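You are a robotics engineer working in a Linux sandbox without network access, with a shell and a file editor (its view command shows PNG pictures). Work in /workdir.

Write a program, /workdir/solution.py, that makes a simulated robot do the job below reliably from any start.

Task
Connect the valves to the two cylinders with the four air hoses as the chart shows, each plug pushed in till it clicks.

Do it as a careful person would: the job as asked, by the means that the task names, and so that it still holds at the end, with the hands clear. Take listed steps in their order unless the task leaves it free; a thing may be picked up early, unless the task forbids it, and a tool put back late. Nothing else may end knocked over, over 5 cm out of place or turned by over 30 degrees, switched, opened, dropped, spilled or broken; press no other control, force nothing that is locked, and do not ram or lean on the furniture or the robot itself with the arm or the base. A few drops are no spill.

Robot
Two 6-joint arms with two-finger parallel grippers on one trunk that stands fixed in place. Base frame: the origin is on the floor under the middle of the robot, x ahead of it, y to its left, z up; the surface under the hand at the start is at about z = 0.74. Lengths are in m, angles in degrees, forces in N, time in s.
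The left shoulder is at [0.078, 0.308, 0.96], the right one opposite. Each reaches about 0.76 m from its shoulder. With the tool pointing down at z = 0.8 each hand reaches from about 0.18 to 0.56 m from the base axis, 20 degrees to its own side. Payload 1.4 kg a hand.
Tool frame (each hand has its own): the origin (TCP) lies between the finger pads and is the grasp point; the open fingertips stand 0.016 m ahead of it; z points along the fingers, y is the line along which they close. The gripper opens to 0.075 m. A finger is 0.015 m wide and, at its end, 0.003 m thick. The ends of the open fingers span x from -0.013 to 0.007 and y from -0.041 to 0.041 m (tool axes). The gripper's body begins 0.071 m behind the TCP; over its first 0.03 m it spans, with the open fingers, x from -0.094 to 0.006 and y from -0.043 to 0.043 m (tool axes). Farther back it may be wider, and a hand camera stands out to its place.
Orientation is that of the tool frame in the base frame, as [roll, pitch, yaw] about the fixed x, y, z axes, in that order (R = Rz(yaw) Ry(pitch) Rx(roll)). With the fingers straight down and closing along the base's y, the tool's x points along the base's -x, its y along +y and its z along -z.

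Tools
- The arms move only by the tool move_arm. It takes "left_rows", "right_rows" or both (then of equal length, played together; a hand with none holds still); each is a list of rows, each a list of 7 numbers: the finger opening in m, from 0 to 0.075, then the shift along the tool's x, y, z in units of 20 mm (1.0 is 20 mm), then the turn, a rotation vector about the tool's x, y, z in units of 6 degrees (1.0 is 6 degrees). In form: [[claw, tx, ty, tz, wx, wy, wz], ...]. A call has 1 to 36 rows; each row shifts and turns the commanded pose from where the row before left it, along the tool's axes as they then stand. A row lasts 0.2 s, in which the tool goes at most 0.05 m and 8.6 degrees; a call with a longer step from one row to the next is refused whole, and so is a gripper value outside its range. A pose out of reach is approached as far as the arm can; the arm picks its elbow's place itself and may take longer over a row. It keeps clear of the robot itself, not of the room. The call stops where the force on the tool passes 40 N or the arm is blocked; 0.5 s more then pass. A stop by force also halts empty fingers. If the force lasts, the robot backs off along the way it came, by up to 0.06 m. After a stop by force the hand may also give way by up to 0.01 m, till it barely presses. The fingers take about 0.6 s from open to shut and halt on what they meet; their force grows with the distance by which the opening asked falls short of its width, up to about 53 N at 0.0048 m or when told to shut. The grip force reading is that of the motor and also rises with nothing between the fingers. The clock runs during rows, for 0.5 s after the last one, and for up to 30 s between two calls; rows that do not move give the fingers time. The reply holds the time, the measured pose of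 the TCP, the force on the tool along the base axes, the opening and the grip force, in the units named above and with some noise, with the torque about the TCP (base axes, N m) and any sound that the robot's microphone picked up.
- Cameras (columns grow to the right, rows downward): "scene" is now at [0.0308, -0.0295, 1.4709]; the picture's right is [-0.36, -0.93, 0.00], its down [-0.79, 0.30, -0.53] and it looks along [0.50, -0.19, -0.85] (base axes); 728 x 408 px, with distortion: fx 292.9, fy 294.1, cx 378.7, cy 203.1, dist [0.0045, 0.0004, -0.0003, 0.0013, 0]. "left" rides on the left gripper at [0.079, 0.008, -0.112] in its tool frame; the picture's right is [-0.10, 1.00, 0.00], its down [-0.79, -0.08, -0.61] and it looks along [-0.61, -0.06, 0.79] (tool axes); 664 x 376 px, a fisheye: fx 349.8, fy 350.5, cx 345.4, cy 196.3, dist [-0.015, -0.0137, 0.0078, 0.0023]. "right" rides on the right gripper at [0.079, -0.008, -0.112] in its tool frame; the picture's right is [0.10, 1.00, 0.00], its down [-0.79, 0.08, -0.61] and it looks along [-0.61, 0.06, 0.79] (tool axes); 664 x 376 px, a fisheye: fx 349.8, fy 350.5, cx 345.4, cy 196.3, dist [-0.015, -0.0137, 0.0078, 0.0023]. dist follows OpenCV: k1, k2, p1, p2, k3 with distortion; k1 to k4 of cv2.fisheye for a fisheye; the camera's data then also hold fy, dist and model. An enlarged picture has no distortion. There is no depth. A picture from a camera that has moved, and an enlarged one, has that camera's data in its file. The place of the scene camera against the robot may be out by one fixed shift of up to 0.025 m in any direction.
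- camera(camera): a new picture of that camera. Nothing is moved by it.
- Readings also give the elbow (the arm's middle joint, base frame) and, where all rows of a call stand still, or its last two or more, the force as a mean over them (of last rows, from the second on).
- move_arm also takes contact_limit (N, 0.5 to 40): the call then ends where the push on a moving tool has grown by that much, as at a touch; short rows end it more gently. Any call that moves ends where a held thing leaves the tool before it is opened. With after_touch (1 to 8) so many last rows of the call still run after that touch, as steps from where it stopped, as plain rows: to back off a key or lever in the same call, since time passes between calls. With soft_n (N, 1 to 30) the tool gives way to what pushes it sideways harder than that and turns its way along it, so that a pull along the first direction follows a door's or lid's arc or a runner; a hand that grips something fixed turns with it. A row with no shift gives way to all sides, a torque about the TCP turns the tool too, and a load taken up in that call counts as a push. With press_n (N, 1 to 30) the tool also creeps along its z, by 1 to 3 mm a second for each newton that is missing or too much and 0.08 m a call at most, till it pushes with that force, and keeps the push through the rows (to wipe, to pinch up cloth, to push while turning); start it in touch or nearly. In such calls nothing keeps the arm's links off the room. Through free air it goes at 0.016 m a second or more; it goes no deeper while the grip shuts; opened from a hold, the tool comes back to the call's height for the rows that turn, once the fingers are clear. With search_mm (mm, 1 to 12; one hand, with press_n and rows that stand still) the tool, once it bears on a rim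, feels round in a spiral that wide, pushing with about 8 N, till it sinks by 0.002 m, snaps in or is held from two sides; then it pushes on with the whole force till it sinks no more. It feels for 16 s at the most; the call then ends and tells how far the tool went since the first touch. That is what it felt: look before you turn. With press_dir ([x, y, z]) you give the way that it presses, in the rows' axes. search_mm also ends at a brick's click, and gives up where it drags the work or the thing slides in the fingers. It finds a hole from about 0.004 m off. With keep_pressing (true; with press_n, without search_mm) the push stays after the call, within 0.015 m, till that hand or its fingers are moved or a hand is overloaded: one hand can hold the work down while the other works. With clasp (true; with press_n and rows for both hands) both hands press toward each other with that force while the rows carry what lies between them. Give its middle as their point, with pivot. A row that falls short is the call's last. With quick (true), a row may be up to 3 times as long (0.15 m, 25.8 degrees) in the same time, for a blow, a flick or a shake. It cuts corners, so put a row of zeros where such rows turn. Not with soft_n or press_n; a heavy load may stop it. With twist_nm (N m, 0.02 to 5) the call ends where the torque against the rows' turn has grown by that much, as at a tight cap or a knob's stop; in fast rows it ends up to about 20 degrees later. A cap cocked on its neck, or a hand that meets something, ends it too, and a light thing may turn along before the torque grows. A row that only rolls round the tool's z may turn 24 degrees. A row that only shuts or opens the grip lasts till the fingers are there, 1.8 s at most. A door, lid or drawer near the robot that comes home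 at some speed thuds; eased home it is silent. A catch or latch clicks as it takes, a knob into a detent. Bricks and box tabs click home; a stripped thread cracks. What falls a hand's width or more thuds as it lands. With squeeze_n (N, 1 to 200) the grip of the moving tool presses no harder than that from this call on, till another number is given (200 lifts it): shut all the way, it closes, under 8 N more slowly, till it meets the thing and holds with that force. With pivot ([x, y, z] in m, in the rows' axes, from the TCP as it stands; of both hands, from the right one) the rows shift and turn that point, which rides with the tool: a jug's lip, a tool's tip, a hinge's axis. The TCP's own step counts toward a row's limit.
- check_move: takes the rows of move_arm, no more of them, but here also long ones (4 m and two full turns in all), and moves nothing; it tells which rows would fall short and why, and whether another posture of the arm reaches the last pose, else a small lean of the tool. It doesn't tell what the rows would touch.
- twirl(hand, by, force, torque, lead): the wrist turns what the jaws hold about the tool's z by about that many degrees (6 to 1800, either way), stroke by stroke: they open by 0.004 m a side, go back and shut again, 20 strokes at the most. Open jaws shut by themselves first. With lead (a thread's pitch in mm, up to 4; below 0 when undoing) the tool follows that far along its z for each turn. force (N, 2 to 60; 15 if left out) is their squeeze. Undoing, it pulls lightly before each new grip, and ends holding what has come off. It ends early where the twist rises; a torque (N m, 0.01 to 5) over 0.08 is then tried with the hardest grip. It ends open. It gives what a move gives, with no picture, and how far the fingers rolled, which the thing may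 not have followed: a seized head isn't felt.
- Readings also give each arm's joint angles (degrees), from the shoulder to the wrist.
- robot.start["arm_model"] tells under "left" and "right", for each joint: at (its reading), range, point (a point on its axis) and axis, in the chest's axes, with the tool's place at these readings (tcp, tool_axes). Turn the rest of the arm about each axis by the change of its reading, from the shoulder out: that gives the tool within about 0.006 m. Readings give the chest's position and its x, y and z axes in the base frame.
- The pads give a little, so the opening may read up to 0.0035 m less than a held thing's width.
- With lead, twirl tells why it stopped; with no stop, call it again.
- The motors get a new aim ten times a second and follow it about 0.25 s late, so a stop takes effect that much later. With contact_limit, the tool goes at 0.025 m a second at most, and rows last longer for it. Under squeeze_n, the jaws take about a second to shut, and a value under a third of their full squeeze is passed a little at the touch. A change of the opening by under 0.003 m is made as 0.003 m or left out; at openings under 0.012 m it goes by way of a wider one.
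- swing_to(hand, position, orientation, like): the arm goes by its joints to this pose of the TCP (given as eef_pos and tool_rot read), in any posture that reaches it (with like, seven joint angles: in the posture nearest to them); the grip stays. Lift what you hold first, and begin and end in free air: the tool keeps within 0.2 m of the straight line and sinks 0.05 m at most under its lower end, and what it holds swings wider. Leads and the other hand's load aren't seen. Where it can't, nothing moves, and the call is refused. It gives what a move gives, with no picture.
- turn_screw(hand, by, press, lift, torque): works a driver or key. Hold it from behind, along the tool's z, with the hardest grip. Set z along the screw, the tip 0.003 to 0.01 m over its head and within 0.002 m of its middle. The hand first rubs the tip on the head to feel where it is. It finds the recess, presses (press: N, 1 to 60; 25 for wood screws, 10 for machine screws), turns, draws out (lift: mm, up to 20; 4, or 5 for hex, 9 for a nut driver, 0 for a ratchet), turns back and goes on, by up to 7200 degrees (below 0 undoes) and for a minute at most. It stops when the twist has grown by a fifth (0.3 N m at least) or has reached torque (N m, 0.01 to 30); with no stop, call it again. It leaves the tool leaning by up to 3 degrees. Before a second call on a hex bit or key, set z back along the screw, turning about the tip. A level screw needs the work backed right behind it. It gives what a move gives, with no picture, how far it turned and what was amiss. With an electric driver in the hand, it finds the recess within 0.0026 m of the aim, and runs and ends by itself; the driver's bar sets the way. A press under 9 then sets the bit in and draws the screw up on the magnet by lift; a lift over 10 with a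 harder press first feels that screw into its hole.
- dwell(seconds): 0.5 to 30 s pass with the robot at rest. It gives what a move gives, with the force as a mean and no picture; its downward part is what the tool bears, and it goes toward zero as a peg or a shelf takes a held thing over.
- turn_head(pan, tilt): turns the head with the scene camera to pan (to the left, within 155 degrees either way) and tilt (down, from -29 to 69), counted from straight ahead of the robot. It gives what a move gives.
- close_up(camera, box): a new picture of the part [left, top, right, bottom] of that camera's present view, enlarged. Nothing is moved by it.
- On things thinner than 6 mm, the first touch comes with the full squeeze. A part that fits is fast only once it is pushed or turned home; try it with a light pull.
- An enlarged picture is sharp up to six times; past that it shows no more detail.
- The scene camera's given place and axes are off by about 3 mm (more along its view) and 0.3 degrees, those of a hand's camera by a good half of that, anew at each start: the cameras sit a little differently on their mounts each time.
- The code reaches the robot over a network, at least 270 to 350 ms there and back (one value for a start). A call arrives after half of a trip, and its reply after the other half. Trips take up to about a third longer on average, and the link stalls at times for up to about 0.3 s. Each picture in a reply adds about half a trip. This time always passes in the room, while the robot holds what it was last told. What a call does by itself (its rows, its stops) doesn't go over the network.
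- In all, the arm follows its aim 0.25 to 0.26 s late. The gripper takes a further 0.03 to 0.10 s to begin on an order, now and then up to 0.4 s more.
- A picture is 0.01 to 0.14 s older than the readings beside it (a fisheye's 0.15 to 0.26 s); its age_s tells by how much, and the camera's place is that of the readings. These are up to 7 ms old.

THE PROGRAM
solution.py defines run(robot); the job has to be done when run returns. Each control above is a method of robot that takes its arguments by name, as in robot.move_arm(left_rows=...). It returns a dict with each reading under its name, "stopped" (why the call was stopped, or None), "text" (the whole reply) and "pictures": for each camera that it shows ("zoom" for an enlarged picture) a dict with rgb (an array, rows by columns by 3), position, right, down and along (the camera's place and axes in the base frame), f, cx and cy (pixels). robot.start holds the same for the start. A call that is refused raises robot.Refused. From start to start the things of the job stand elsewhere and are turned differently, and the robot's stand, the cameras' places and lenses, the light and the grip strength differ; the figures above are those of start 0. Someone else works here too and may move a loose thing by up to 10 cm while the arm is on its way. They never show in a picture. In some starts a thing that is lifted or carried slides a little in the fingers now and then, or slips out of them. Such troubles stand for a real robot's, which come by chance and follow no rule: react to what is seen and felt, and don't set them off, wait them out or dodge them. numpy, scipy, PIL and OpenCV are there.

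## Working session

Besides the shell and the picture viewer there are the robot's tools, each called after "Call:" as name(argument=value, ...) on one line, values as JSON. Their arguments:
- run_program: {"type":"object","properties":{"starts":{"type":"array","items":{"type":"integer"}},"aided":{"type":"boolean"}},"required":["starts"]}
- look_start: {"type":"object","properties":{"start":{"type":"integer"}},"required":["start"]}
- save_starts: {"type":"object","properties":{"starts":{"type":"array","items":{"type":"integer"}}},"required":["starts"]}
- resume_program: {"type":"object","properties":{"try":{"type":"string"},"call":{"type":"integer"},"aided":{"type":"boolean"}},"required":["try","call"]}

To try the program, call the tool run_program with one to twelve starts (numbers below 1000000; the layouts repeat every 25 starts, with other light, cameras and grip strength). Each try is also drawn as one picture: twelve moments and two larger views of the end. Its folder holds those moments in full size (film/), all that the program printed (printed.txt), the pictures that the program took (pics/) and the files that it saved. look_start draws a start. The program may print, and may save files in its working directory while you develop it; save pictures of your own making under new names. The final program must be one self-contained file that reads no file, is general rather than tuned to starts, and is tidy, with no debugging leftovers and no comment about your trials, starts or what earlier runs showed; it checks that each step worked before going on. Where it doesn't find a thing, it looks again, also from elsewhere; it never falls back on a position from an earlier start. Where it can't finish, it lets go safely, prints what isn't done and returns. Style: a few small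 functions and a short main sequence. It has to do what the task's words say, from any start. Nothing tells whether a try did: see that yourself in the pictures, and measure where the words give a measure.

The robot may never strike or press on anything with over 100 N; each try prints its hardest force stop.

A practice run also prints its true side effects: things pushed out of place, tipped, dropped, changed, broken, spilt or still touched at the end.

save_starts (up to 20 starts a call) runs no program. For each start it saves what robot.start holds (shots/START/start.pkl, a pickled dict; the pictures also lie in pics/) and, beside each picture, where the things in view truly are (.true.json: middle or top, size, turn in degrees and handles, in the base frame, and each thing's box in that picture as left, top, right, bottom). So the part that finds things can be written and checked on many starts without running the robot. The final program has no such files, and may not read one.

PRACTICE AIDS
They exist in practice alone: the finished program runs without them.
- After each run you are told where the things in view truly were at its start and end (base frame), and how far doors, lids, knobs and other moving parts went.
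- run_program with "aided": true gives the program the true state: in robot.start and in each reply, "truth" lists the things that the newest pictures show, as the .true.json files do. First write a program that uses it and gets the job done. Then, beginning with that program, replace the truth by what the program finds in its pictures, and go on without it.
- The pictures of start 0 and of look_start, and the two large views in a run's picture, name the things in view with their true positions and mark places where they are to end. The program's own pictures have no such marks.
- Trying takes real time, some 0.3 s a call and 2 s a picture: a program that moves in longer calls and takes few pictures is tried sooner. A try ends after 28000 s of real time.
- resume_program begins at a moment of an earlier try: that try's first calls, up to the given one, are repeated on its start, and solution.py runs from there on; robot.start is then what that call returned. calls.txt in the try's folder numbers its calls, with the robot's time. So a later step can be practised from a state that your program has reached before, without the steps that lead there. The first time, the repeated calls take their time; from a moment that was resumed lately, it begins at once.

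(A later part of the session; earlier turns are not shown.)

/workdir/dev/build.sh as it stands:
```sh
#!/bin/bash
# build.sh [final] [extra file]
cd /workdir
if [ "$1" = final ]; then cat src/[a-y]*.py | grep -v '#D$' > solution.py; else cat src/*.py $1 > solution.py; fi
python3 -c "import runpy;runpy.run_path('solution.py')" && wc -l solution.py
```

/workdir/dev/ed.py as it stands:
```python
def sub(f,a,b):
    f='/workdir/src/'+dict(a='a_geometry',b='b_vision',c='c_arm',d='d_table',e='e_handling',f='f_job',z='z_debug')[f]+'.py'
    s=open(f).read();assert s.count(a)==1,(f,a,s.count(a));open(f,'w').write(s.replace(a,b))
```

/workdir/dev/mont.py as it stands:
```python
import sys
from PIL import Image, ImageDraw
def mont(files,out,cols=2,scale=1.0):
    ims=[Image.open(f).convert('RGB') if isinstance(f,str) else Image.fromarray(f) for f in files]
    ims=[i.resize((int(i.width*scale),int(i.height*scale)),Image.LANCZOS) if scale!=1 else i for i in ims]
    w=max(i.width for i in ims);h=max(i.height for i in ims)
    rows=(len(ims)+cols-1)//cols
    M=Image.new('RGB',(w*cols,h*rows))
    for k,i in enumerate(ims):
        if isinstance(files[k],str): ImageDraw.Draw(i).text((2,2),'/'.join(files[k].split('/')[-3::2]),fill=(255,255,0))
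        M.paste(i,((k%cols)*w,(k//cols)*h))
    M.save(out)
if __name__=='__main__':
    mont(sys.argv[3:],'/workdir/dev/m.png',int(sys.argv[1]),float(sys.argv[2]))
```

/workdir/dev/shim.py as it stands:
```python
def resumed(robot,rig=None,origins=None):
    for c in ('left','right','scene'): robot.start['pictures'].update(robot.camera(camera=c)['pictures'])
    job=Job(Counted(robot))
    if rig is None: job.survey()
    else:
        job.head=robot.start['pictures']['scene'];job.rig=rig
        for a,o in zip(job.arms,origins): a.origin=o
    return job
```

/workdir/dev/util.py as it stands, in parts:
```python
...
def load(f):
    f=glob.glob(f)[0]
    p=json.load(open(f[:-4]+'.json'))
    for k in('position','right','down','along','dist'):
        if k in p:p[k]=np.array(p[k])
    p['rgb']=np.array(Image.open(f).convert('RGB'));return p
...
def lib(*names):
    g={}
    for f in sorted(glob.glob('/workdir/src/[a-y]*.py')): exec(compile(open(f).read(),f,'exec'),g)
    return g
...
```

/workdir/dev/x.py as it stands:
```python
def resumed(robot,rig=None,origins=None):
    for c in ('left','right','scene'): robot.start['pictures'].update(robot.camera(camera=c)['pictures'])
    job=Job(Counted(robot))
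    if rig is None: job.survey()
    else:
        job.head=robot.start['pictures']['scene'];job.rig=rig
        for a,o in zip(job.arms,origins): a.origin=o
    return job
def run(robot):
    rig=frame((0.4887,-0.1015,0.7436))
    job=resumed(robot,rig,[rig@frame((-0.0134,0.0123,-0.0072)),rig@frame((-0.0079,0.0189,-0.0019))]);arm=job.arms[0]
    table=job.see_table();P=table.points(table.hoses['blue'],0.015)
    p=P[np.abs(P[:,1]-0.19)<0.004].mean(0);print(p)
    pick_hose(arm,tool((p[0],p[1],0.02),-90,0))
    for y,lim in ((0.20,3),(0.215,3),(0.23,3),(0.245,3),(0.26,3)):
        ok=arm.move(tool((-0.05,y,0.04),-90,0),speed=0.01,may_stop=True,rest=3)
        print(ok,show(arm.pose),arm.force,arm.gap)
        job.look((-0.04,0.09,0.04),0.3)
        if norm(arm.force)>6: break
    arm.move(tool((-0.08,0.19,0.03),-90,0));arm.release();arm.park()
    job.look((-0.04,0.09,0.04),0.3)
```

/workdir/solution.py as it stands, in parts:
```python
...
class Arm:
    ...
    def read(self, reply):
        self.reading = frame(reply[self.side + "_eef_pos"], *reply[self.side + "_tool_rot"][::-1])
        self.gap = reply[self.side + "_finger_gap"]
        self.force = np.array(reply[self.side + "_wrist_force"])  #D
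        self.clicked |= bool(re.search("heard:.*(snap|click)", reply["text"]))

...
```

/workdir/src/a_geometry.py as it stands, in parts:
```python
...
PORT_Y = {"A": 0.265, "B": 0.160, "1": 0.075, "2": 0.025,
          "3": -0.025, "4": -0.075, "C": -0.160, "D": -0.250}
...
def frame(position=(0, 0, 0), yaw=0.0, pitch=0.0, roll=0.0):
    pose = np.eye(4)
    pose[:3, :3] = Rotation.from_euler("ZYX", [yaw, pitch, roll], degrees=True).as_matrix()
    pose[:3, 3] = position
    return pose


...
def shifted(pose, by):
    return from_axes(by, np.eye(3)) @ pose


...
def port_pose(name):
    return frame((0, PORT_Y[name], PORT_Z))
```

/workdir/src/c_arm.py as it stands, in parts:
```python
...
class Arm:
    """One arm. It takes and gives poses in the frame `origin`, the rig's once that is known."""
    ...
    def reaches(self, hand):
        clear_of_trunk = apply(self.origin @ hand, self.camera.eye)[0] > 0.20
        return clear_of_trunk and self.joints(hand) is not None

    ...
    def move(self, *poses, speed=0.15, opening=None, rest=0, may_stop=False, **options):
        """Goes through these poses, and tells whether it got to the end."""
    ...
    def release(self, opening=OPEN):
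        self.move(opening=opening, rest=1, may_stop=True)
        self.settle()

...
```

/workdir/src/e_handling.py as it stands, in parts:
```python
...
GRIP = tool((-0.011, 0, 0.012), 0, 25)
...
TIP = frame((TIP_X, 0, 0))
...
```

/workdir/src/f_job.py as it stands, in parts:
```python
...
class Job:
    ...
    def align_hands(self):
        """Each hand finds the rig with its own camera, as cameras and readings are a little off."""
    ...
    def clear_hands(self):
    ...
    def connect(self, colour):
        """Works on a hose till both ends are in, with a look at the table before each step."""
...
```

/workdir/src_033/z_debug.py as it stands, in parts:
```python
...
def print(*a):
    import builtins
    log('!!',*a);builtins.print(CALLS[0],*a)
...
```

View /workdir/dev/m.png

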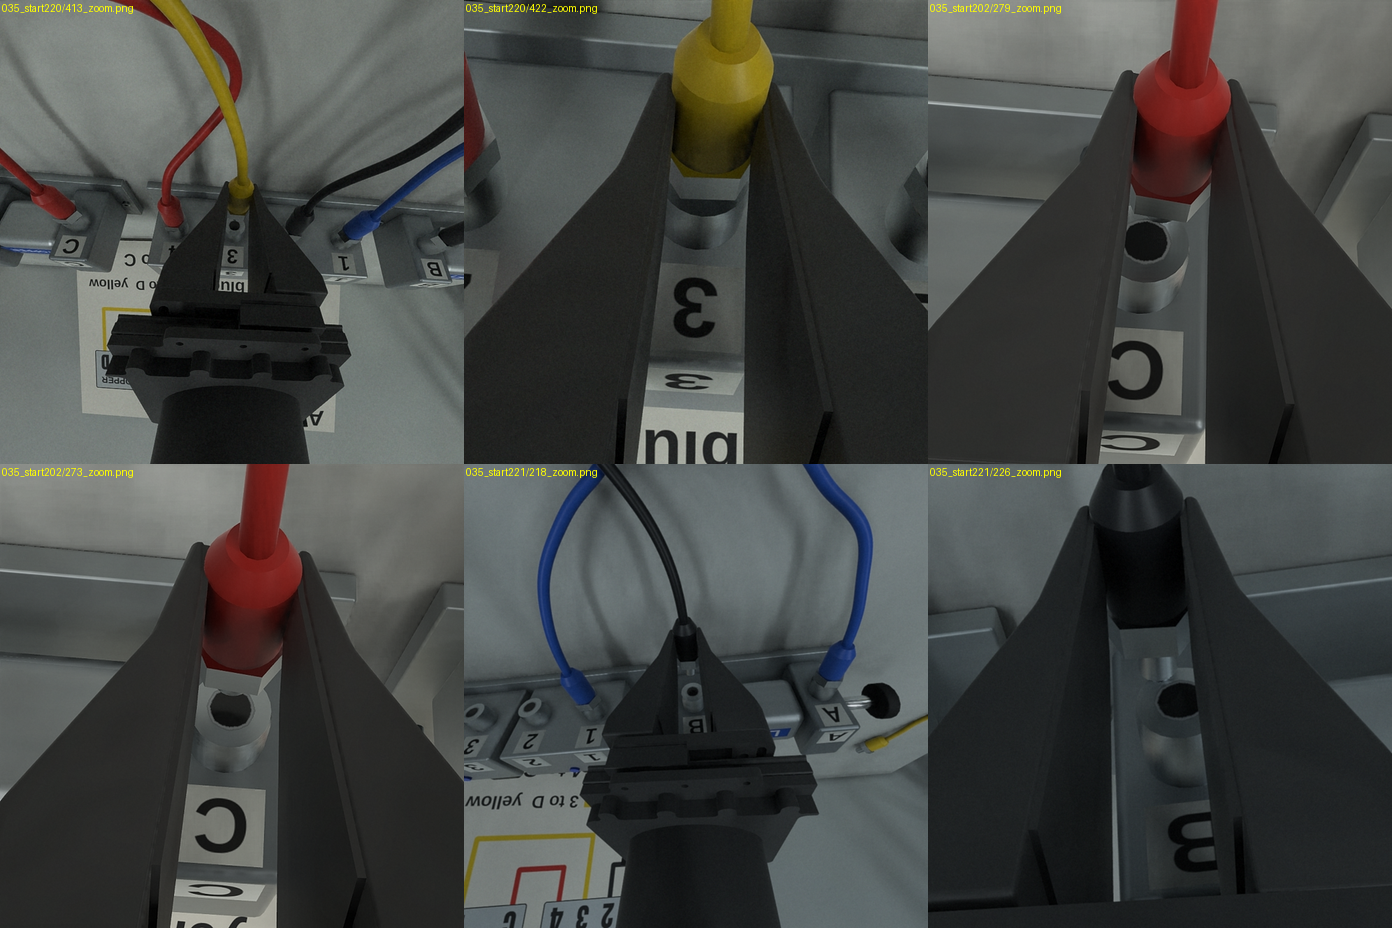

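```bash
cd /workdir; cat > dev/t33.py <<'E'
from util import *
g=lib();globals().update(g)
class R: pass
r=R();r.start=pickle.load(open('shots/0/start.pkl','rb'))
for ry in (-0.09,-0.04,0.01,0.06):
    for side in ('left','right'):
        arm=Arm(r,side);arm.origin=frame((0.478,ry,0.74));out=[]
        for port in PORT_Y:
            hand = port_pose(port) @ inv(TIP) @ GRIP
            m=[d for d in np.arange(0,0.1,0.002) if arm.reaches(shifted(hand,(d,0,0.01)))]
            out.append(f'{port}:{max(m)*1000:.0f}' if m else f'{port}:--')
        print(ry,side,*out)
E
python3 dev/t33.py; for r in runs/03[0235]*; do [ -f $r/log.txt ] && awk -v r=$r '$2=="held"{h=$0; gsub(/[][]/," ",h); split(h,a," "); p=a[7]} $2=="13"{ if (p<-4||p>4) {s=$0; gsub(/[][]/," ",s); split(s,b," "); print r,$1,p,b[4]} }' $r/log.txt; done
```

```text
-0.09 left A:98 B:98 1:98 2:72 3:18 4:-- C:-- D:--
-0.09 right A:-- B:66 1:98 2:98 3:98 4:98 C:98 D:98
-0.04 left A:98 B:98 1:98 2:98 3:72 4:18 C:-- D:--
-0.04 right A:-- B:12 1:98 2:98 3:98 4:98 C:98 D:98
0.01 left A:98 B:98 1:98 2:98 3:98 4:72 C:-- D:--
0.01 right A:-- B:-- 1:52 2:98 3:98 4:98 C:98 D:98
0.06 left A:98 B:98 1:98 2:98 3:98 4:98 C:36 D:--
0.06 right A:-- B:-- 1:-- 2:52 3:98 4:98 C:98 D:98
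runs/032_start124 83 -4.4 9.2
runs/032_start167 355 -19.1 10.7
runs/033_start134 286 -16.9 10.1
runs/033_start138 220 -22.1 10.1
runs/035_start212 338 -5.6 1.4
runs/035_start212 350 -6.1 8.7
runs/035_start220 178 -4.8 9.5
runs/035_start221 191 -17. 6.2
runs/035_start221 206 -16.9 6.2
runs/035_start221 220 -16.9 5.1
```

```bash
cd /workdir/dev && python3 - <<'E'
from ed import sub
sub('f','arm.reaches(shifted(hand, (0.02, 0, 0.01)))','arm.reaches(shifted(hand, (0.04, 0, 0.01)))')
E
cd /workdir; head -3 runs/035_start203/log.txt; grep -E "pick|13 N|push" runs/035_start203/log.txt | tail -5 | cut -c1-120; cat runs/035_start203/calls.txt | head -3
```

```text
  5 rig [497.1 -36.1 747.2] [-0.3 -0.   0. ] 735
  8 left [-17.8 -11.7  -8.5] [-3.6 -1.6  0.2] 551
 11 right [-18.5   1.8  -0.5] [-1.9 -3.9  1.7] 533
323   13 N [ 9.8  0.4 -2. ] [0.4 1.7 0.2] [-1.2  0.3  1.7] False
325   push 24 [15.2  1.3 -1.2] [0.2 0.4 0.2] [-2.3  1.1  3.9] True
332 pick yellow right [-171.     3.9    8.7] [65.  0.  0.] fwd for 3
353   13 N [10.9  0.3 -1.9] [ 0.4  1.6 -0. ] [-2.6  0.6  3.5] False
354   push 24 [15.2  1.3 -1.4] [0.3 1.  0.5] [-0.4  0.2  0.1] True
1 2.2 s move_arm
2 6.1 s move_arm
3 7.5 s turn_head
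```

```bash
cd /workdir && cat > dev/x5.py <<'E'
def run(robot):
    rig=frame((0.4971,-0.0361,0.7472),-0.3)
    job=resumed(robot,rig,[rig@frame((-0.0178,-0.0117+0.005,-0.0085)),rig@frame((-0.0185-0.005,0.0018,-0.0005-0.005))]);arm=job.arms[1]
    job.arms[0].skew=frame((0,0,0),-3.6,-1.6,0.2);arm.skew=frame((0,0,0),-1.9,-3.9,1.7)
    job.chart=dict(blue=['A','1'],black=['B','2'],yellow=['3','D'],red=['4','C']);job.plugged=set('AB124CD')
    arm.release(0.028);arm.move(shifted(arm.pose,(0,0,0.04)),speed=0.06);job.clear_hands()
    job.align_hands()
    job.connect('yellow');print(job.plugged)
E
cat dev/shim.py dev/x5.py > dev/x.py; dev/build.sh dev/x.py
```

```text
1163 solution.py
```

Call:
resume_program(try="035_start203", call=353)

```text
start 203: the program ran to its end; ended at 934 s after 45 calls; force stops 0; side effects: none; picture: runs/036_start203/film.png
truly, at the start (base frame, m): blue air hose middle [0.489, 0.307, 0.744]; blue hose plug middle [0.319, 0.241, 0.749], turned 135.0 degrees; blue hose plug middle [0.667, 0.269, 0.749], turned -126.0 degrees; black air hose middle [0.574, -0.382, 0.744]; black hose plug middle [0.396, -0.342, 0.749], turned 54.0 degrees; black hose plug middle [0.745, -0.318, 0.749], turned -46.0 degrees; yellow air hose middle [0.594, 0.431, 0.744]; yellow hose plug middle [0.411, 0.428, 0.749], turned 114.0 degrees; yellow hose plug middle [0.747, 0.332, 0.749], turned -146.0 degrees; red air hose middle [0.491, -0.484, 0.744]; red hose plug middle [0.322, -0.415, 0.749], turned 45.0 degrees; red hose plug middle [0.67, -0.448, 0.749], turned -55.0 degrees
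truly, at the end (base frame, m): blue air hose middle [0.372, 0.13, 0.768]; blue hose plug middle [0.467, 0.035, 0.782], turned -90.0 degrees; blue hose plug middle [0.466, 0.225, 0.782], turned -90.0 degrees; black air hose middle [0.366, 0.052, 0.77]; black hose plug middle [0.467, 0.12, 0.782], turned -90.0 degrees; black hose plug middle [0.467, -0.015, 0.782], turned -90.0 degrees; yellow air hose middle [0.378, -0.178, 0.773]; yellow hose plug middle [0.467, -0.29, 0.782], turned -90.0 degrees; yellow hose plug middle [0.467, -0.065, 0.782], turned -90.0 degrees; red air hose middle [0.364, -0.157, 0.766]; red hose plug middle [0.467, -0.115, 0.782], turned -91.0 degrees; red hose plug middle [0.467, -0.2, 0.782], turned -90.0 degrees
42 {'C', '4', 'A', '2', '3', '1', 'D', 'B'}
```

```bash
cd /workdir && grep -v 'creep\| port ' runs/036_start203/log.txt | sed -E 's/ +/ /g' | cut -c1-150; python3 dev/mont.py 1 0.8 $(ls runs/036_start203/table_*.jpg | head -1)
```

```text
 5 left [-18.5 -12.3 -9. ] [-3.6 -1.7 0. ] 404
 8 right [-18.6 1.7 -0.8] [-2. -4.3 1.6] 389
 13 loose [-17.1 -20.7 41.3] [-0.6 -6.2 0. ] 155
 15 loose [-20.9 -21. 43.9] [-0.3 -5.1 -0. ] 147
 18 down [ 0.1 -0.7 0.5] [ 0.2 0.1 -0.1] 0 [-0.5 -0.5 1.9]
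 19 gap 0.0144 [-0.6 0. 0.6]
 20 backed out
 21 draw out [ 47.2 -7.1 -12. ] [-2.7 5.8 1. ] [1.5 0.9 0.1]
 24 held [-1.4 0.7 1.2] [-1. 0.2 0. ] 95 0.0144
 29 held [-2.1 0.4 0.8] [-0.5 0.4 0. ] 108 0.0144
 33 touch [ 4. -1. -1.7] [ 0.2 1.5 -0.1] [-2.8 -1.3 0.1]
 34 13 N [11. -0.6 -1.7] [ 0.3 1.7 -0.3] [-1.4 0.8 2.4] False
 35 >> ['heard: snap'] [0.4, 0.7, 0.8] [-0.1, 0.3, 0.1]
 35 push 24 [15.3 -0.3 -1.1] [0. 1.1 0.2] [-0.1 0.3 0.1] True
 36 pull [12.2 3.1 -1.9] [0.5 1.2 0.5] [3.7 1.5 1. ]
 42 !! {'C', '4', 'A', '2', '3', '1', 'D', 'B'}
```

View /workdir/dev/m.png

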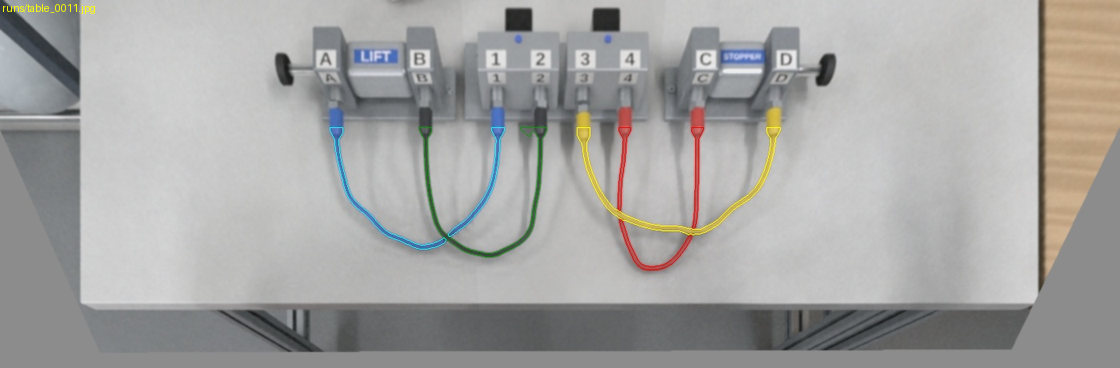

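```bash
cd /workdir; dev/build.sh
```

```text
1147 solution.py
```

Call:
run_program(starts=[301,302,304,305,306,307,310,311,312,315,318,324])

```text
start 301: the program ran to its end; ended at 875 s after 374 calls; force stops 0; side effects: none; picture: runs/037_start301/film.png
truly, at the start (base frame, m): blue air hose middle [0.584, 0.285, 0.744]; blue hose plug middle [0.412, 0.223, 0.749], turned 133.0 degrees; black air hose middle [0.594, -0.435, 0.744]; black hose plug middle [0.413, -0.417, 0.749], turned 61.0 degrees; yellow air hose middle [0.541, 0.397, 0.744]; yellow hose plug middle [0.36, 0.374, 0.749], turned 120.0 degrees; yellow hose plug middle [0.704, 0.315, 0.749], turned -140.0 degrees; red air hose middle [0.457, -0.494, 0.744]; red hose plug middle [0.309, -0.388, 0.749], turned 31.0 degrees; red hose plug middle [0.639, -0.501, 0.749], turned -69.0 degrees
truly, at the end (base frame, m): blue air hose middle [0.372, 0.13, 0.767]; blue hose plug middle [0.467, 0.035, 0.782], turned -90.0 degrees; blue hose plug middle [0.467, 0.225, 0.782], turned -90.0 degrees; black air hose middle [0.366, 0.052, 0.769]; black hose plug middle [0.467, 0.12, 0.782], turned -91.0 degrees; black hose plug middle [0.467, -0.015, 0.782], turned -90.0 degrees; yellow air hose middle [0.378, -0.178, 0.771]; yellow hose plug middle [0.467, -0.29, 0.782], turned -90.0 degrees; yellow hose plug middle [0.467, -0.065, 0.782], turned -90.0 degrees; red air hose middle [0.364, -0.157, 0.764]; red hose plug middle [0.467, -0.115, 0.782], turned -90.0 degrees; red hose plug middle [0.467, -0.2, 0.782], turned -90.0 degrees
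374 All eight plugs clicked in.

start 302: the program ran to its end; ended at 858 s after 372 calls; force stops 0; side effects: none; picture: runs/037_start302/film.png
truly, at the start (base frame, m): blue air hose middle [0.592, 0.273, 0.746]; blue hose plug middle [0.441, 0.177, 0.749], turned 148.0 degrees; blue hose plug middle [0.772, 0.258, 0.749], turned -120.0 degrees; black air hose middle [0.47, -0.384, 0.75]; black hose plug middle [0.319, -0.284, 0.749], turned 33.0 degrees; black hose plug middle [0.653, -0.385, 0.749], turned -67.0 degrees; yellow air hose middle [0.519, 0.256, 0.744]; yellow hose plug middle [0.352, 0.192, 0.749], turned 137.0 degrees; yellow hose plug middle [0.695, 0.209, 0.749], turned -128.0 degrees; red air hose middle [0.597, -0.464, 0.744]; red hose plug middle [0.431, -0.389, 0.749], turned 42.0 degrees; red hose plug middle [0.777, -0.436, 0.749], turned -58.0 degrees
truly, at the end (base frame, m): blue air hose middle [0.372, 0.079, 0.769]; blue hose plug middle [0.467, -0.015, 0.782], turned -90.0 degrees; blue hose plug middle [0.467, 0.175, 0.782], turned -90.0 degrees; black air hose middle [0.365, 0.004, 0.776]; black hose plug middle [0.467, 0.07, 0.782], turned -90.0 degrees; black hose plug middle [0.467, -0.065, 0.782], turned -90.0 degrees; yellow air hose middle [0.378, -0.228, 0.772]; yellow hose plug middle [0.467, -0.34, 0.782], turned -90.0 degrees; yellow hose plug middle [0.467, -0.115, 0.782], turned -90.0 degrees; red air hose middle [0.364, -0.207, 0.765]; red hose plug middle [0.467, -0.165, 0.782], turned -91.0 degrees; red hose plug middle [0.466, -0.25, 0.782], turned -89.0 degrees
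372 All eight plugs clicked in.

start 304: the program ran to its end; ended at 897 s after 387 calls; force stops 0; side effects: none; picture: runs/037_start304/film.png
truly, at the start (base frame, m): blue air hose middle [0.469, 0.237, 0.744]; blue hose plug middle [0.326, 0.124, 0.749], turned 152.0 degrees; blue hose plug middle [0.651, 0.252, 0.749], turned -109.0 degrees; black air hose middle [0.512, -0.328, 0.744]; black hose plug middle [0.352, -0.24, 0.749], turned 38.0 degrees; yellow air hose middle [0.556, 0.386, 0.744]; yellow hose plug middle [0.375, 0.364, 0.749], turned 120.0 degrees; red air hose middle [0.515, -0.494, 0.744]; red hose plug middle [0.335, -0.466, 0.749], turned 58.0 degrees; red hose plug middle [0.681, -0.417, 0.749], turned -42.0 degrees
truly, at the end (base frame, m): blue air hose middle [0.373, 0.134, 0.766]; blue hose plug middle [0.467, 0.035, 0.782], turned -90.0 degrees; blue hose plug middle [0.467, 0.225, 0.782], turned -90.0 degrees; black air hose middle [0.366, 0.052, 0.767]; black hose plug middle [0.467, 0.12, 0.782], turned -90.0 degrees; black hose plug middle [0.467, -0.015, 0.782], turned -90.0 degrees; yellow air hose middle [0.378, -0.178, 0.772]; yellow hose plug middle [0.467, -0.29, 0.782], turned -90.0 degrees; yellow hose plug middle [0.467, -0.065, 0.782], turned -90.0 degrees; red air hose middle [0.364, -0.157, 0.766]; red hose plug middle [0.467, -0.115, 0.782], turned -91.0 degrees; red hose plug middle [0.467, -0.201, 0.782], turned -89.0 degrees
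28 The blue hose: it is caught on something and isn't forced.
43 The blue hose: it is caught on something and isn't forced.
387 All eight plugs clicked in.

start 305: the program ran to its end; ended at 841 s after 363 calls; force stops 0; side effects: none; picture: runs/037_start305/film.png
truly, at the start (base frame, m): blue air hose middle [0.583, 0.408, 0.749]; blue hose plug middle [0.43, 0.313, 0.749], turned 146.0 degrees; blue hose plug middle [0.767, 0.406, 0.749], turned -114.0 degrees; black air hose middle [0.566, -0.324, 0.744]; black hose plug middle [0.398, -0.254, 0.749], turned 44.0 degrees; black hose plug middle [0.745, -0.289, 0.749], turned -56.0 degrees; yellow air hose middle [0.49, 0.507, 0.744]; yellow hose plug middle [0.314, 0.459, 0.749], turned 128.0 degrees; yellow hose plug middle [0.663, 0.449, 0.749], turned -132.0 degrees; red air hose middle [0.513, -0.421, 0.744]; red hose plug middle [0.336, -0.376, 0.749], turned 52.0 degrees; red hose plug middle [0.685, -0.361, 0.749], turned -47.0 degrees
truly, at the end (base frame, m): blue air hose middle [0.372, 0.226, 0.772]; blue hose plug middle [0.467, 0.135, 0.782], turned -90.0 degrees; blue hose plug middle [0.467, 0.325, 0.782], turned -90.0 degrees; black air hose middle [0.366, 0.153, 0.771]; black hose plug middle [0.467, 0.22, 0.782], turned -90.0 degrees; black hose plug middle [0.467, 0.085, 0.782], turned -90.0 degrees; yellow air hose middle [0.378, -0.077, 0.772]; yellow hose plug middle [0.467, -0.19, 0.782], turned -91.0 degrees; yellow hose plug middle [0.467, 0.035, 0.782], turned -90.0 degrees; red air hose middle [0.364, -0.056, 0.764]; red hose plug middle [0.467, -0.015, 0.782], turned -91.0 degrees; red hose plug middle [0.467, -0.1, 0.782], turned -90.0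 degrees; gauge beam middle [0.498, -0.728, 0.748], turned 0.0 degrees
363 All eight plugs clicked in.

start 306: the program ran to its end; ended at 846 s after 361 calls; force stops 0; side effects: none; picture: runs/037_start306/film.png
truly, at the start (base frame, m): blue air hose middle [0.55, 0.253, 0.744]; blue hose plug middle [0.373, 0.206, 0.749], turned 128.0 degrees; blue hose plug middle [0.722, 0.194, 0.749], turned -132.0 degrees; black air hose middle [0.592, -0.394, 0.744]; black hose plug middle [0.426, -0.318, 0.749], turned 42.0 degrees; black hose plug middle [0.772, -0.364, 0.749], turned -58.0 degrees; yellow air hose middle [0.557, 0.426, 0.744]; yellow hose plug middle [0.374, 0.419, 0.749], turned 115.0 degrees; yellow hose plug middle [0.711, 0.329, 0.749], turned -145.0 degrees; red air hose middle [0.466, -0.513, 0.744]; red hose plug middle [0.309, -0.421, 0.749], turned 36.0 degrees; red hose plug middle [0.648, -0.503, 0.749], turned -64.0 degrees
truly, at the end (base frame, m): blue air hose middle [0.372, 0.13, 0.766]; blue hose plug middle [0.467, 0.035, 0.782], turned -90.0 degrees; blue hose plug middle [0.467, 0.225, 0.782], turned -90.0 degrees; black air hose middle [0.366, 0.052, 0.768]; black hose plug middle [0.467, 0.12, 0.782], turned -90.0 degrees; black hose plug middle [0.467, -0.015, 0.782], turned -90.0 degrees; yellow air hose middle [0.378, -0.177, 0.772]; yellow hose plug middle [0.467, -0.29, 0.782], turned -90.0 degrees; yellow hose plug middle [0.467, -0.065, 0.782], turned -90.0 degrees; red air hose middle [0.364, -0.157, 0.766]; red hose plug middle [0.467, -0.115, 0.782], turned -91.0 degrees; red hose plug middle [0.467, -0.2, 0.782], turned -90.0 degrees
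361 All eight plugs clicked in.

start 307: the program ran to its end; ended at 780 s after 342 calls; force stops 0; side effects: none; picture: runs/037_start307/film.png
truly, at the start (base frame, m): blue air hose middle [0.491, 0.178, 0.744]; blue hose plug middle [0.34, 0.075, 0.749], turned 147.0 degrees; blue hose plug middle [0.672, 0.181, 0.749], turned -112.0 degrees; black air hose middle [0.608, -0.484, 0.744]; black hose plug middle [0.436, -0.423, 0.749], turned 47.0 degrees; black hose plug middle [0.785, -0.439, 0.749], turned -53.0 degrees; yellow air hose middle [0.461, 0.295, 0.744]; yellow hose plug middle [0.311, 0.191, 0.749], turned 148.0 degrees; yellow hose plug middle [0.643, 0.298, 0.749], turned -112.0 degrees; red air hose middle [0.497, -0.559, 0.744]; red hose plug middle [0.324, -0.499, 0.749], turned 48.0 degrees; red hose plug middle [0.678, -0.521, 0.749], turned -58.0 degrees
truly, at the end (base frame, m): blue air hose middle [0.371, 0.082, 0.768]; blue hose plug middle [0.467, -0.015, 0.782], turned -90.0 degrees; blue hose plug middle [0.467, 0.175, 0.782], turned -90.0 degrees; black air hose middle [0.366, 0.002, 0.769]; black hose plug middle [0.467, 0.07, 0.782], turned -90.0 degrees; black hose plug middle [0.467, -0.065, 0.782], turned -90.0 degrees; yellow air hose middle [0.378, -0.227, 0.771]; yellow hose plug middle [0.467, -0.34, 0.781], turned -90.0 degrees; yellow hose plug middle [0.467, -0.115, 0.782], turned -90.0 degrees; red air hose middle [0.364, -0.207, 0.764]; red hose plug middle [0.467, -0.165, 0.782], turned -91.0 degrees; red hose plug middle [0.467, -0.25, 0.782], turned -90.0 degrees
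179 The red hose: it slipped out of the fingers.
342 All eight plugs clicked in.

start 310: the program ran to its end; ended at 893 s after 373 calls; force stops 0; side effects: none; picture: runs/037_start310/film.png
truly, at the start (base frame, m): blue air hose middle [0.585, 0.421, 0.755]; blue hose plug middle [0.408, 0.392, 0.749], turned 124.0 degrees; black air hose middle [0.59, -0.347, 0.746]; black hose plug middle [0.422, -0.283, 0.749], turned 43.0 degrees; yellow air hose middle [0.522, 0.492, 0.744]; yellow hose plug middle [0.341, 0.473, 0.749], turned 119.0 degrees; yellow hose plug middle [0.684, 0.407, 0.749], turned -141.0 degrees; red air hose middle [0.561, -0.37, 0.744]; red hose plug middle [0.382, -0.369, 0.749], turned 66.0 degrees
truly, at the end (base frame, m): blue air hose middle [0.373, 0.225, 0.777]; blue hose plug middle [0.467, 0.135, 0.782], turned -90.0 degrees; blue hose plug middle [0.467, 0.325, 0.782], turned -90.0 degrees; black air hose middle [0.366, 0.151, 0.772]; black hose plug middle [0.467, 0.22, 0.782], turned -90.0 degrees; black hose plug middle [0.467, 0.085, 0.782], turned -90.0 degrees; yellow air hose middle [0.378, -0.077, 0.771]; yellow hose plug middle [0.467, -0.19, 0.782], turned -90.0 degrees; yellow hose plug middle [0.467, 0.035, 0.782], turned -90.0 degrees; red air hose middle [0.364, -0.057, 0.764]; red hose plug middle [0.467, -0.015, 0.782], turned -90.0 degrees; red hose plug middle [0.467, -0.1, 0.782], turned -90.0 degrees; gauge beam middle [0.498, -0.728, 0.748], turned 0.0 degrees
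373 All eight plugs clicked in.

start 311: the program ran to its end; ended at 864 s after 360 calls; force stops 0; side effects: none; picture: runs/037_start311/film.png
truly, at the start (base frame, m): blue air hose middle [0.63, 0.304, 0.746]; blue hose plug middle [0.45, 0.279, 0.749], turned 122.0 degrees; blue hose plug middle [0.792, 0.223, 0.749], turned -141.0 degrees; black air hose middle [0.53, -0.423, 0.747]; black hose plug middle [0.385, -0.321, 0.749], turned 29.0 degrees; black hose plug middle [0.705, -0.404, 0.749], turned -55.0 degrees; yellow air hose middle [0.573, 0.279, 0.744]; yellow hose plug middle [0.427, 0.166, 0.749], turned 151.0 degrees; yellow hose plug middle [0.759, 0.319, 0.749], turned -91.0 degrees; red air hose middle [0.486, -0.398, 0.744]; red hose plug middle [0.322, -0.318, 0.749], turned 38.0 degrees; hose chart middle [0.693, -0.132, 0.873], turned -94.0 degrees
truly, at the end (base frame, m): blue air hose middle [0.372, 0.08, 0.768]; blue hose plug middle [0.467, -0.015, 0.782], turned -90.0 degrees; blue hose plug middle [0.467, 0.175, 0.782], turned -90.0 degrees; black air hose middle [0.366, 0.002, 0.77]; black hose plug middle [0.467, 0.07, 0.782], turned -91.0 degrees; black hose plug middle [0.467, -0.065, 0.782], turned -90.0 degrees; yellow air hose middle [0.378, -0.228, 0.772]; yellow hose plug middle [0.467, -0.34, 0.781], turned -90.0 degrees; yellow hose plug middle [0.467, -0.115, 0.782], turned -90.0 degrees; red air hose middle [0.364, -0.207, 0.766]; red hose plug middle [0.467, -0.165, 0.782], turned -91.0 degrees; red hose plug middle [0.467, -0.25, 0.782], turned -89.0 degrees
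360 All eight plugs clicked in.

start 312: the program ran to its end; ended at 876 s after 374 calls; force stops 0; side effects: none; picture: runs/037_start312/film.png
truly, at the start (base frame, m): blue air hose middle [0.561, 0.281, 0.746]; blue hose plug middle [0.392, 0.222, 0.749], turned 135.0 degrees; blue hose plug middle [0.735, 0.228, 0.749], turned -130.0 degrees; black air hose middle [0.546, -0.344, 0.744]; black hose plug middle [0.368, -0.306, 0.749], turned 55.0 degrees; black hose plug middle [0.716, -0.277, 0.749], turned -45.0 degrees; yellow air hose middle [0.602, 0.278, 0.744]; yellow hose plug middle [0.428, 0.22, 0.749], turned 130.0 degrees; yellow hose plug middle [0.778, 0.232, 0.749], turned -130.0 degrees; red air hose middle [0.544, -0.46, 0.744]; red hose plug middle [0.362, -0.447, 0.749], turned 62.0 degrees; red hose plug middle [0.703, -0.371, 0.749], turned -37.0 degrees
truly, at the end (base frame, m): blue air hose middle [0.372, 0.13, 0.768]; blue hose plug middle [0.467, 0.035, 0.782], turned -90.0 degrees; blue hose plug middle [0.467, 0.225, 0.782], turned -90.0 degrees; black air hose middle [0.366, 0.052, 0.769]; black hose plug middle [0.467, 0.12, 0.782], turned -90.0 degrees; black hose plug middle [0.467, -0.015, 0.782], turned -90.0 degrees; yellow air hose middle [0.378, -0.178, 0.772]; yellow hose plug middle [0.467, -0.29, 0.782], turned -90.0 degrees; yellow hose plug middle [0.467, -0.065, 0.782], turned -90.0 degrees; red air hose middle [0.364, -0.156, 0.764]; red hose plug middle [0.467, -0.115, 0.782], turned -91.0 degrees; red hose plug middle [0.467, -0.2, 0.782], turned -90.0 degrees
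374 All eight plugs clicked in.

start 315: the program ran to its end; ended at 880 s after 371 calls; force stops 0; side effects: none; picture: runs/037_start315/film.png
truly, at the start (base frame, m): blue air hose middle [0.527, 0.309, 0.744]; blue hose plug middle [0.357, 0.242, 0.749], turned 135.0 degrees; blue hose plug middle [0.705, 0.271, 0.749], turned -125.0 degrees; black air hose middle [0.602, -0.448, 0.744]; black hose plug middle [0.421, -0.429, 0.749], turned 61.0 degrees; yellow air hose middle [0.519, 0.433, 0.744]; yellow hose plug middle [0.339, 0.407, 0.749], turned 122.0 degrees; yellow hose plug middle [0.684, 0.355, 0.749], turned -139.0 degrees; red air hose middle [0.467, -0.514, 0.744]; red hose plug middle [0.307, -0.426, 0.749], turned 38.0 degrees; red hose plug middle [0.648, -0.499, 0.749], turned -62.0 degrees
truly, at the end (base frame, m): blue air hose middle [0.372, 0.13, 0.768]; blue hose plug middle [0.467, 0.035, 0.782], turned -90.0 degrees; blue hose plug middle [0.467, 0.225, 0.782], turned -90.0 degrees; black air hose middle [0.366, 0.052, 0.769]; black hose plug middle [0.467, 0.12, 0.782], turned -90.0 degrees; black hose plug middle [0.467, -0.015, 0.782], turned -90.0 degrees; yellow air hose middle [0.378, -0.177, 0.772]; yellow hose plug middle [0.467, -0.29, 0.782], turned -90.0 degrees; yellow hose plug middle [0.467, -0.065, 0.782], turned -90.0 degrees; red air hose middle [0.364, -0.157, 0.765]; red hose plug middle [0.467, -0.115, 0.782], turned -91.0 degrees; red hose plug middle [0.467, -0.2, 0.782], turned -90.0 degrees
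371 All eight plugs clicked in.

start 318: the program ran to its end; ended at 833 s after 363 calls; force stops 0; side effects: none; picture: runs/037_start318/film.png
truly, at the start (base frame, m): blue air hose middle [0.513, 0.284, 0.744]; blue hose plug middle [0.335, 0.24, 0.749], turned 128.0 degrees; blue hose plug middle [0.689, 0.229, 0.749], turned -129.0 degrees; black air hose middle [0.576, -0.372, 0.744]; black hose plug middle [0.421, -0.275, 0.749], turned 35.0 degrees; black hose plug middle [0.758, -0.367, 0.749], turned -65.0 degrees; yellow air hose middle [0.566, 0.32, 0.747]; yellow hose plug middle [0.443, 0.2, 0.749], turned 166.0 degrees; yellow hose plug middle [0.74, 0.312, 0.749], turned -120.0 degrees; red air hose middle [0.549, -0.52, 0.744]; red hose plug middle [0.369, -0.495, 0.749], turned 59.0 degrees; red hose plug middle [0.714, -0.442, 0.749], turned -41.0 degrees
truly, at the end (base frame, m): blue air hose middle [0.372, 0.13, 0.769]; blue hose plug middle [0.467, 0.035, 0.782], turned -90.0 degrees; blue hose plug middle [0.467, 0.225, 0.781], turned -90.0 degrees; black air hose middle [0.367, 0.052, 0.766]; black hose plug middle [0.467, 0.12, 0.782], turned -91.0 degrees; black hose plug middle [0.467, -0.015, 0.782], turned -89.0 degrees; yellow air hose middle [0.378, -0.177, 0.771]; yellow hose plug middle [0.467, -0.29, 0.781], turned -90.0 degrees; yellow hose plug middle [0.467, -0.065, 0.782], turned -90.0 degrees; red air hose middle [0.364, -0.157, 0.763]; red hose plug middle [0.467, -0.115, 0.782], turned -91.0 degrees; red hose plug middle [0.467, -0.2, 0.781], turned -90.0 degrees
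363 All eight plugs clicked in.

start 324: the program ran to its end; ended at 845 s after 359 calls; force stops 0; side effects: none; picture: runs/037_start324/film.png
truly, at the start (base frame, m): blue air hose middle [0.583, 0.325, 0.75]; blue hose plug middle [0.419, 0.257, 0.749], turned 137.0 degrees; blue hose plug middle [0.765, 0.302, 0.749], turned -123.0 degrees; black air hose middle [0.549, -0.347, 0.744]; black hose plug middle [0.389, -0.26, 0.749], turned 38.0 degrees; black hose plug middle [0.73, -0.332, 0.749], turned -62.0 degrees; yellow air hose middle [0.497, 0.416, 0.744]; yellow hose plug middle [0.317, 0.386, 0.749], turned 123.0 degrees; yellow hose plug middle [0.663, 0.341, 0.749], turned -137.0 degrees; red air hose middle [0.596, -0.511, 0.744]; red hose plug middle [0.414, -0.507, 0.749], turned 65.0 degrees; red hose plug middle [0.751, -0.415, 0.749], turned -35.0 degrees
truly, at the end (base frame, m): blue air hose middle [0.373, 0.121, 0.775]; blue hose plug middle [0.467, 0.035, 0.782], turned -90.0 degrees; blue hose plug middle [0.467, 0.225, 0.782], turned -90.0 degrees; black air hose middle [0.366, 0.051, 0.773]; black hose plug middle [0.467, 0.12, 0.782], turned -91.0 degrees; black hose plug middle [0.467, -0.015, 0.782], turned -90.0 degrees; yellow air hose middle [0.378, -0.178, 0.773]; yellow hose plug middle [0.467, -0.29, 0.782], turned -90.0 degrees; yellow hose plug middle [0.467, -0.065, 0.782], turned -90.0 degrees; red air hose middle [0.364, -0.157, 0.765]; red hose plug middle [0.467, -0.115, 0.782], turned -91.0 degrees; red hose plug middle [0.467, -0.2, 0.782], turned -90.0 degrees
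359 All eight plugs clicked in.
```

```bash
cd /workdir; awk '$1<=75' runs/037_start304/log.txt | grep -v 'creep\| port ' | sed -E 's/ +/ /g; s/the commanded pose now.*got//' | cut -c1-200; sed -n 24,45p runs/037_start304/calls.txt | tr '\n' ';'; python3 dev/mont.py 2 0.55 $(ls runs/037_start304/table_*.jpg | head -4)
```

```text
 5 rig [468.9 -23.9 750.2] [-0.4 -0. 0. ] 791
 8 left [ 11.4 -16.6 -11.4] [ 1. -0.8 0.7] 681
 11 right [ 7.1 -15.7 -9.9] [ 0.6 -1.7 -0. ] 478
 16 order ['blue', 'black', 'red', 'yellow']
 18 pick blue left [-146.9 171.7 8.7] [-115. 0. 0.] fwd for 1
 20 loose [-152.7 172.4 7.4] [-117.9 -0.9 0. ] 139
 22 loose [-153.4 171.5 7.4] [-117.9 -0.6 0. ] 120
 25 down [ 0.3 -1.4 0.3] [-0.1 -0.1 0.4] 0 [ 0.3 0.6 -1. ]
 26 gap 0.0145 [0.3 0.7 0.1]
 27 >> ["stopped in row 15 (left hand): the force on the tool changed by as much as was asked; "] [1.2, 1.0, -0.7] [-0.4, -0.2, 0.2]
 27 lay [-75. -20. 8.7] [-20. 0. 0.] 0.044
 28 >> ["stopped in row 6 (left hand): the force on the tool changed by as much as was asked; "] [0.9, -0.1, -1.9] [-0.1, 0.7, 0.6]
 28 !! The blue hose: it is caught on something and isn't forced.
 33 pick blue left [-67.9 24.5 8.7] [-60. 0. 0.] fwd for 1
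 35 loose [-69.3 20.8 9.5] [-59.4 0.3 0. ] 139
 37 loose [-69.2 20.8 10.1] [-59.5 0.8 0. ] 107
 40 down [ 0.1 0.2 -0.1] [-0.1 -0. 0.6] 0.0 [-2.2 1.7 0.9]
 41 gap 0.0145 [ 0. -0.3 0.4]
 42 >> ["stopped in row 6 (left hand): the force on the tool changed by as much as was asked; "] [1.8, -0.1, -0.1] [-0.1, 0.0, -1.3]
 42 lay [-75. -20. 8.7] [-20. 0. 0.] 0.044
 43 >> ["stopped in row 5 (left hand): the force on the tool changed by as much as was asked; "] [1.8, -0.5, -2.0] [0.8, 0.0, -0.2]
 43 !! The blue hose: it is caught on something and isn't forced.
 48 fetch blue right [-81.5 62. 8.7] [-74.9 0. 0. ] 0.04
 51 down [-1.7 -1.2 -9.8] [0.3 0.1 0.4] 9.9 [ 0.2 -0.6 5.4]
 52 gap 0.0044 [-1.5 -1.1 0.4]
 52 lay [-165. 40. 8.7] [-50. 0. 0.] 0.118
 58 pick blue left [-144. 11.6 8.7] [-35. 0. 0.] fwd for 1
 60 loose [-141.3 8. 10.2] [-35.5 -0.6 0. ] 145
 62 loose [-141.5 7.9 11. ] [-35.6 -0.2 0. ] 117
 65 down [-0.3 -0.8 0.1] [-0.3 -0.2 0.1] 0.1 [-0.8 -0.5 0.2]
 66 gap 0.0145 [0. 0.7 0.5]
 70 held [-2.4 -2.2 1.2] [0. 0.3 0. ] 104 0.0145
24 59.5 s move_arm;25 60.5 s move_arm;26 62.5 s move_arm;27 73.4 s move_arm;28 77.6 s move_arm;29 80.1 s move_arm;30 81.3 s move_arm;31 86.1 s move_arm;32 86.5 s close_up;33 87.0 s close_up;34 94.3 s move_arm;35 94.7 s close_up;36 98.7 s move_arm;37 99.0 s close_up;38 100.9 s move_arm;39 101.9 s move_arm;40 102.9 s move_arm;41 104.9 s move_arm;42 110.2 s move_arm;43 114.0 s move_arm;44 116.5 s move_arm;45 117.7 s move_arm;
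```

View /workdir/dev/m.png

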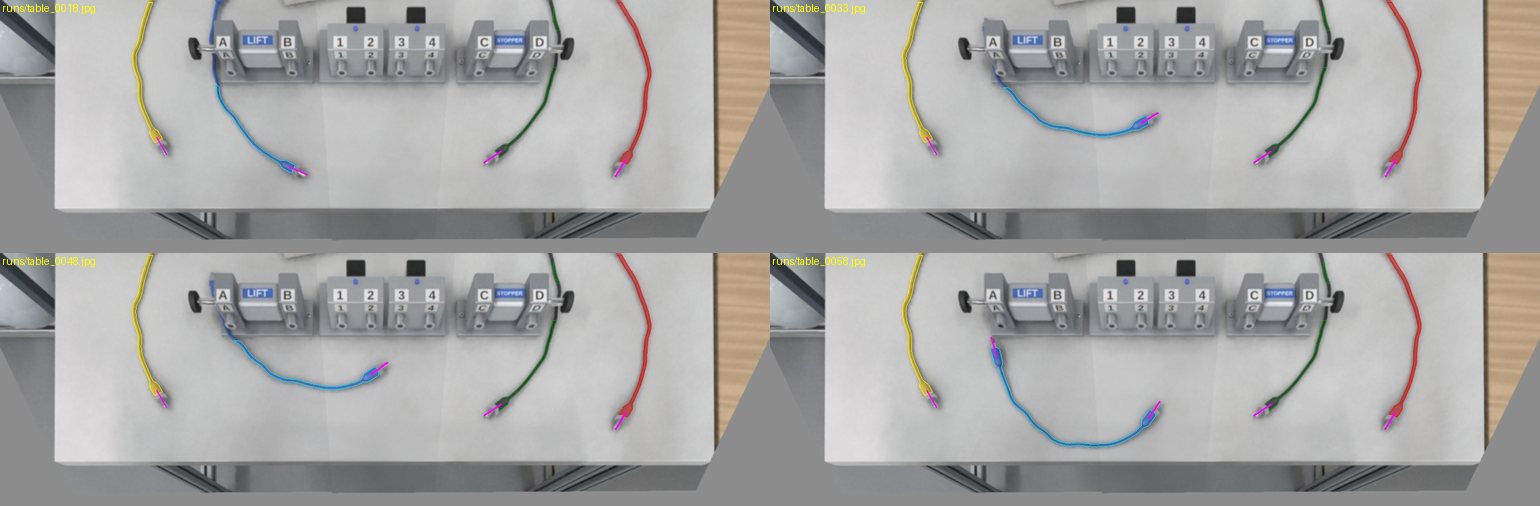

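```bash
cd /workdir; cp -r src src_037; dev/build.sh final; python3 - <<'E'
s=open('/workdir/solution.py').read().rstrip('\n')+'\n';open('/workdir/solution.py','w').write(s)
E
grep -n "log(\|#D\|save_table\|Counted\|open(\|truth\|show(" solution.py; grep -n "#" solution.py | grep -v -- "-----" | cut -c1-125; sed -n '/^def push/,/^HAND_SHAPE/p' solution.py; sed -n '/    def connect/,$p' solution.py
```

```text
1085 solution.py
20:# The rig (cylinders and valves): origin on the table below the middle of the port faces,
21:# x into the ports, y to the left.
26:FRONT_LABEL = (0.010, 0.0546, 0.0727)       # half width, from z, to z
27:TOP_LABEL = (0.011, 0.0188, 0.0388)         # half width, from x, to x
28:RIG_BOXES = np.array([[(0.005, 0.100), (-0.285, 0.300), (0.000, 0.010)],     # base plates
29:                      [(0.016, 0.100), (-0.267, 0.282), (0.000, 0.078)],     # cylinders, valves
30:                      [(0.000, 0.020), (-0.260, 0.275), (0.032, 0.052)],     # ports
31:                      [(0.025, 0.057), (-0.322, 0.337), (0.026, 0.058)]])    # rods and knobs
32:SEATED_BOX = np.array([(-0.05, 0), (-0.009, 0.009), (-0.009, 0.009)])       # a plug in its port
35:# A plug: origin at the middle of its coloured body, x toward the tip.
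41:HOSE_SPAN = 0.29        # from plug to plug, when the hose lies in its own curve
42:HIDDEN = 0.10           # the longest stretch of a hose that a knob or a plug can hide
45:# The arms.
47:STIFFNESS = np.array([70, 80, 80, 10, 10, 25])      # N m per radian, from the shoulder out
127:        self.grey = self.rgb.min(2)         # plugs of every colour are dark in it
442:        self.skew = np.eye(4)       # how the rig seems turned to this hand's camera
610:        if colour == "black":       # shadows have no core as dark as this
689:# Grips: the hand's pose in the plug's frame. Only the first one can push a plug in.
721:    if arm.gap > 0.016 and grip is GRIP:        # on the nut
725:    if covered:     # draw the tip out from under the rig or another hose before it is lifted
787:    if not arm.clicked and depth() > 0.007:     # the full force only once the stem is in the hole
832:# Points on the fingers, the gripper's body and the camera, in the hand's frame.
840:# The end of a hose that is to go into a port. anchor is the port that holds its other end, if any;
841:# side is 1 if the hose trails to its left, else -1; room tells the distance from the other hoses;
842:# with aside, it is only to be laid out of the way for now.
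861:    if grip is GRIP:        # for the other arm
870:        self.rig = np.eye(4)        # as the head camera sees it
1080:        for colour in job.order() * 2:      # the second round checks the first and makes up for it
def push(arm, aim, force):
    """Builds up a push along the ports and eases it off again."""
    shares = (0.25, 0.5, 0.75, 1, 1, 1, 1, 0.5, 0)
    if not arm.move(*[arm.pushing(aim, force * share) for share in shares],
                    speed=0.12, soft_n=30, may_stop=True):
        arm.move(aim)
    require(arm.gap > 0.01, "the plug left the fingers")


def click_in(arm, port, tip, lead, force):
    """Pushes a plug that is lined up, and tells whether it clicked and then held a light pull."""
    def aim(depth):
        return nudged(port @ frame((depth, 0, 0)) @ inv(tip), lead)

    def depth():
        return (inv(port) @ arm.pose @ tip)[0, 3]

    arm.clicked = False
    arm.move(aim(0.010), speed=0.015)
    push(arm, aim(0.018), 13)
    if not arm.clicked and depth() > 0.007:     # the full force only once the stem is in the hole
        push(arm, aim(0.018), force)
    if not arm.clicked:
        return False
    home = depth()
    arm.move(arm.pushing(aim(home), -PULL_N), speed=0.04)
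    if depth() < home - 0.011:
        return False
    return arm.move(aim(home - 0.002), speed=0.04)


def draw_out(arm):
    """Takes a plug that hasn't clicked straight out of its port."""
    start = arm.pose
    arm.move(arm.pushing(shifted(start, (-0.02, 0, 0)), -PULL_N), speed=0.04)
    if arm.pose[0, 3] > start[0, 3] - 0.016:
        arm.move(start, speed=0.04)
        arm.release(0.028)
        raise Setback("the plug sticks in its port")
    arm.settle()


def plug_in(arm, name):
    """Takes the held plug to a port, lines it up, clicks it in and lets go."""
    port, tip = port_pose(name) @ arm.skew, inv(GRIP) @ TIP
    carry(arm, port @ frame((-0.03, 0, 0.022)) @ inv(tip))
    port, hits = find_port(arm.look(port[:3, 3], 1.3), name, port, 0.022, 3)
    require(hits > 150, f"port {name} can't be seen")
    tip, _ = see_tip(arm, tip)
    for force, up in ((24, 0), (27, 0.0015), (30, -0.0015)):
        lead = creep(arm, port, tip, (-0.021, -0.016, -0.011), np.zeros(6))
        port, _ = fit_port(arm.look(port[:3, 3], 1.3), name, port, (0.003, 0.5))
        tip, view = see_tip(arm, tip)
        port, _ = fit_port(view, name, port, (0.0005, 0.1), 0.002)
        lead = creep(arm, raised(port, up), tip, (-0.008, -0.005, -0.002), lead)
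        if click_in(arm, raised(port, up), tip, lead, force):
            arm.release(0.028)
            arm.move(shifted(arm.pose, (-0.01, 0, 0.04)), speed=0.06)
            return
        draw_out(arm)
    raise Setback(f"the plug didn't click into port {name}")


# ---------------------------------------------------------------- the job

# Points on the fingers, the gripper's body and the camera, in the hand's frame.
HAND_SHAPE = np.vstack([
    def connect(self, colour):
        """Works on a hose till both ends are in, with a look at the table before each step."""
        ports, setbacks = set(self.chart[colour]), 0
        for _ in range(12):
            table = self.see_table()
            self.plugged -= ports - table.ports(colour)
            if ports <= self.plugged or setbacks > 4:
                return
            end = not setbacks and self.in_the_way(table, colour) or self.next_end(table, colour)
            try:
                self.advance(table, end, by_hose=setbacks in (2, 4))
                setbacks = 0
            except Setback as setback:
                print(f"The {end.colour} hose: {setback}.")
                setbacks += 1
            self.clear_hands()


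def run(robot):
    job = Job(robot)
    try:
        job.survey()
        job.align_hands()
        for colour in job.order() * 2:      # the second round checks the first and makes up for it
            job.connect(colour)
    except Setback as setback:
        print(setback)
    empty = ", ".join(port for port in PORT_Y if port not in job.plugged)
    print(f"Not done: no hose in port {empty}." if empty else "All eight plugs clicked in.")
```

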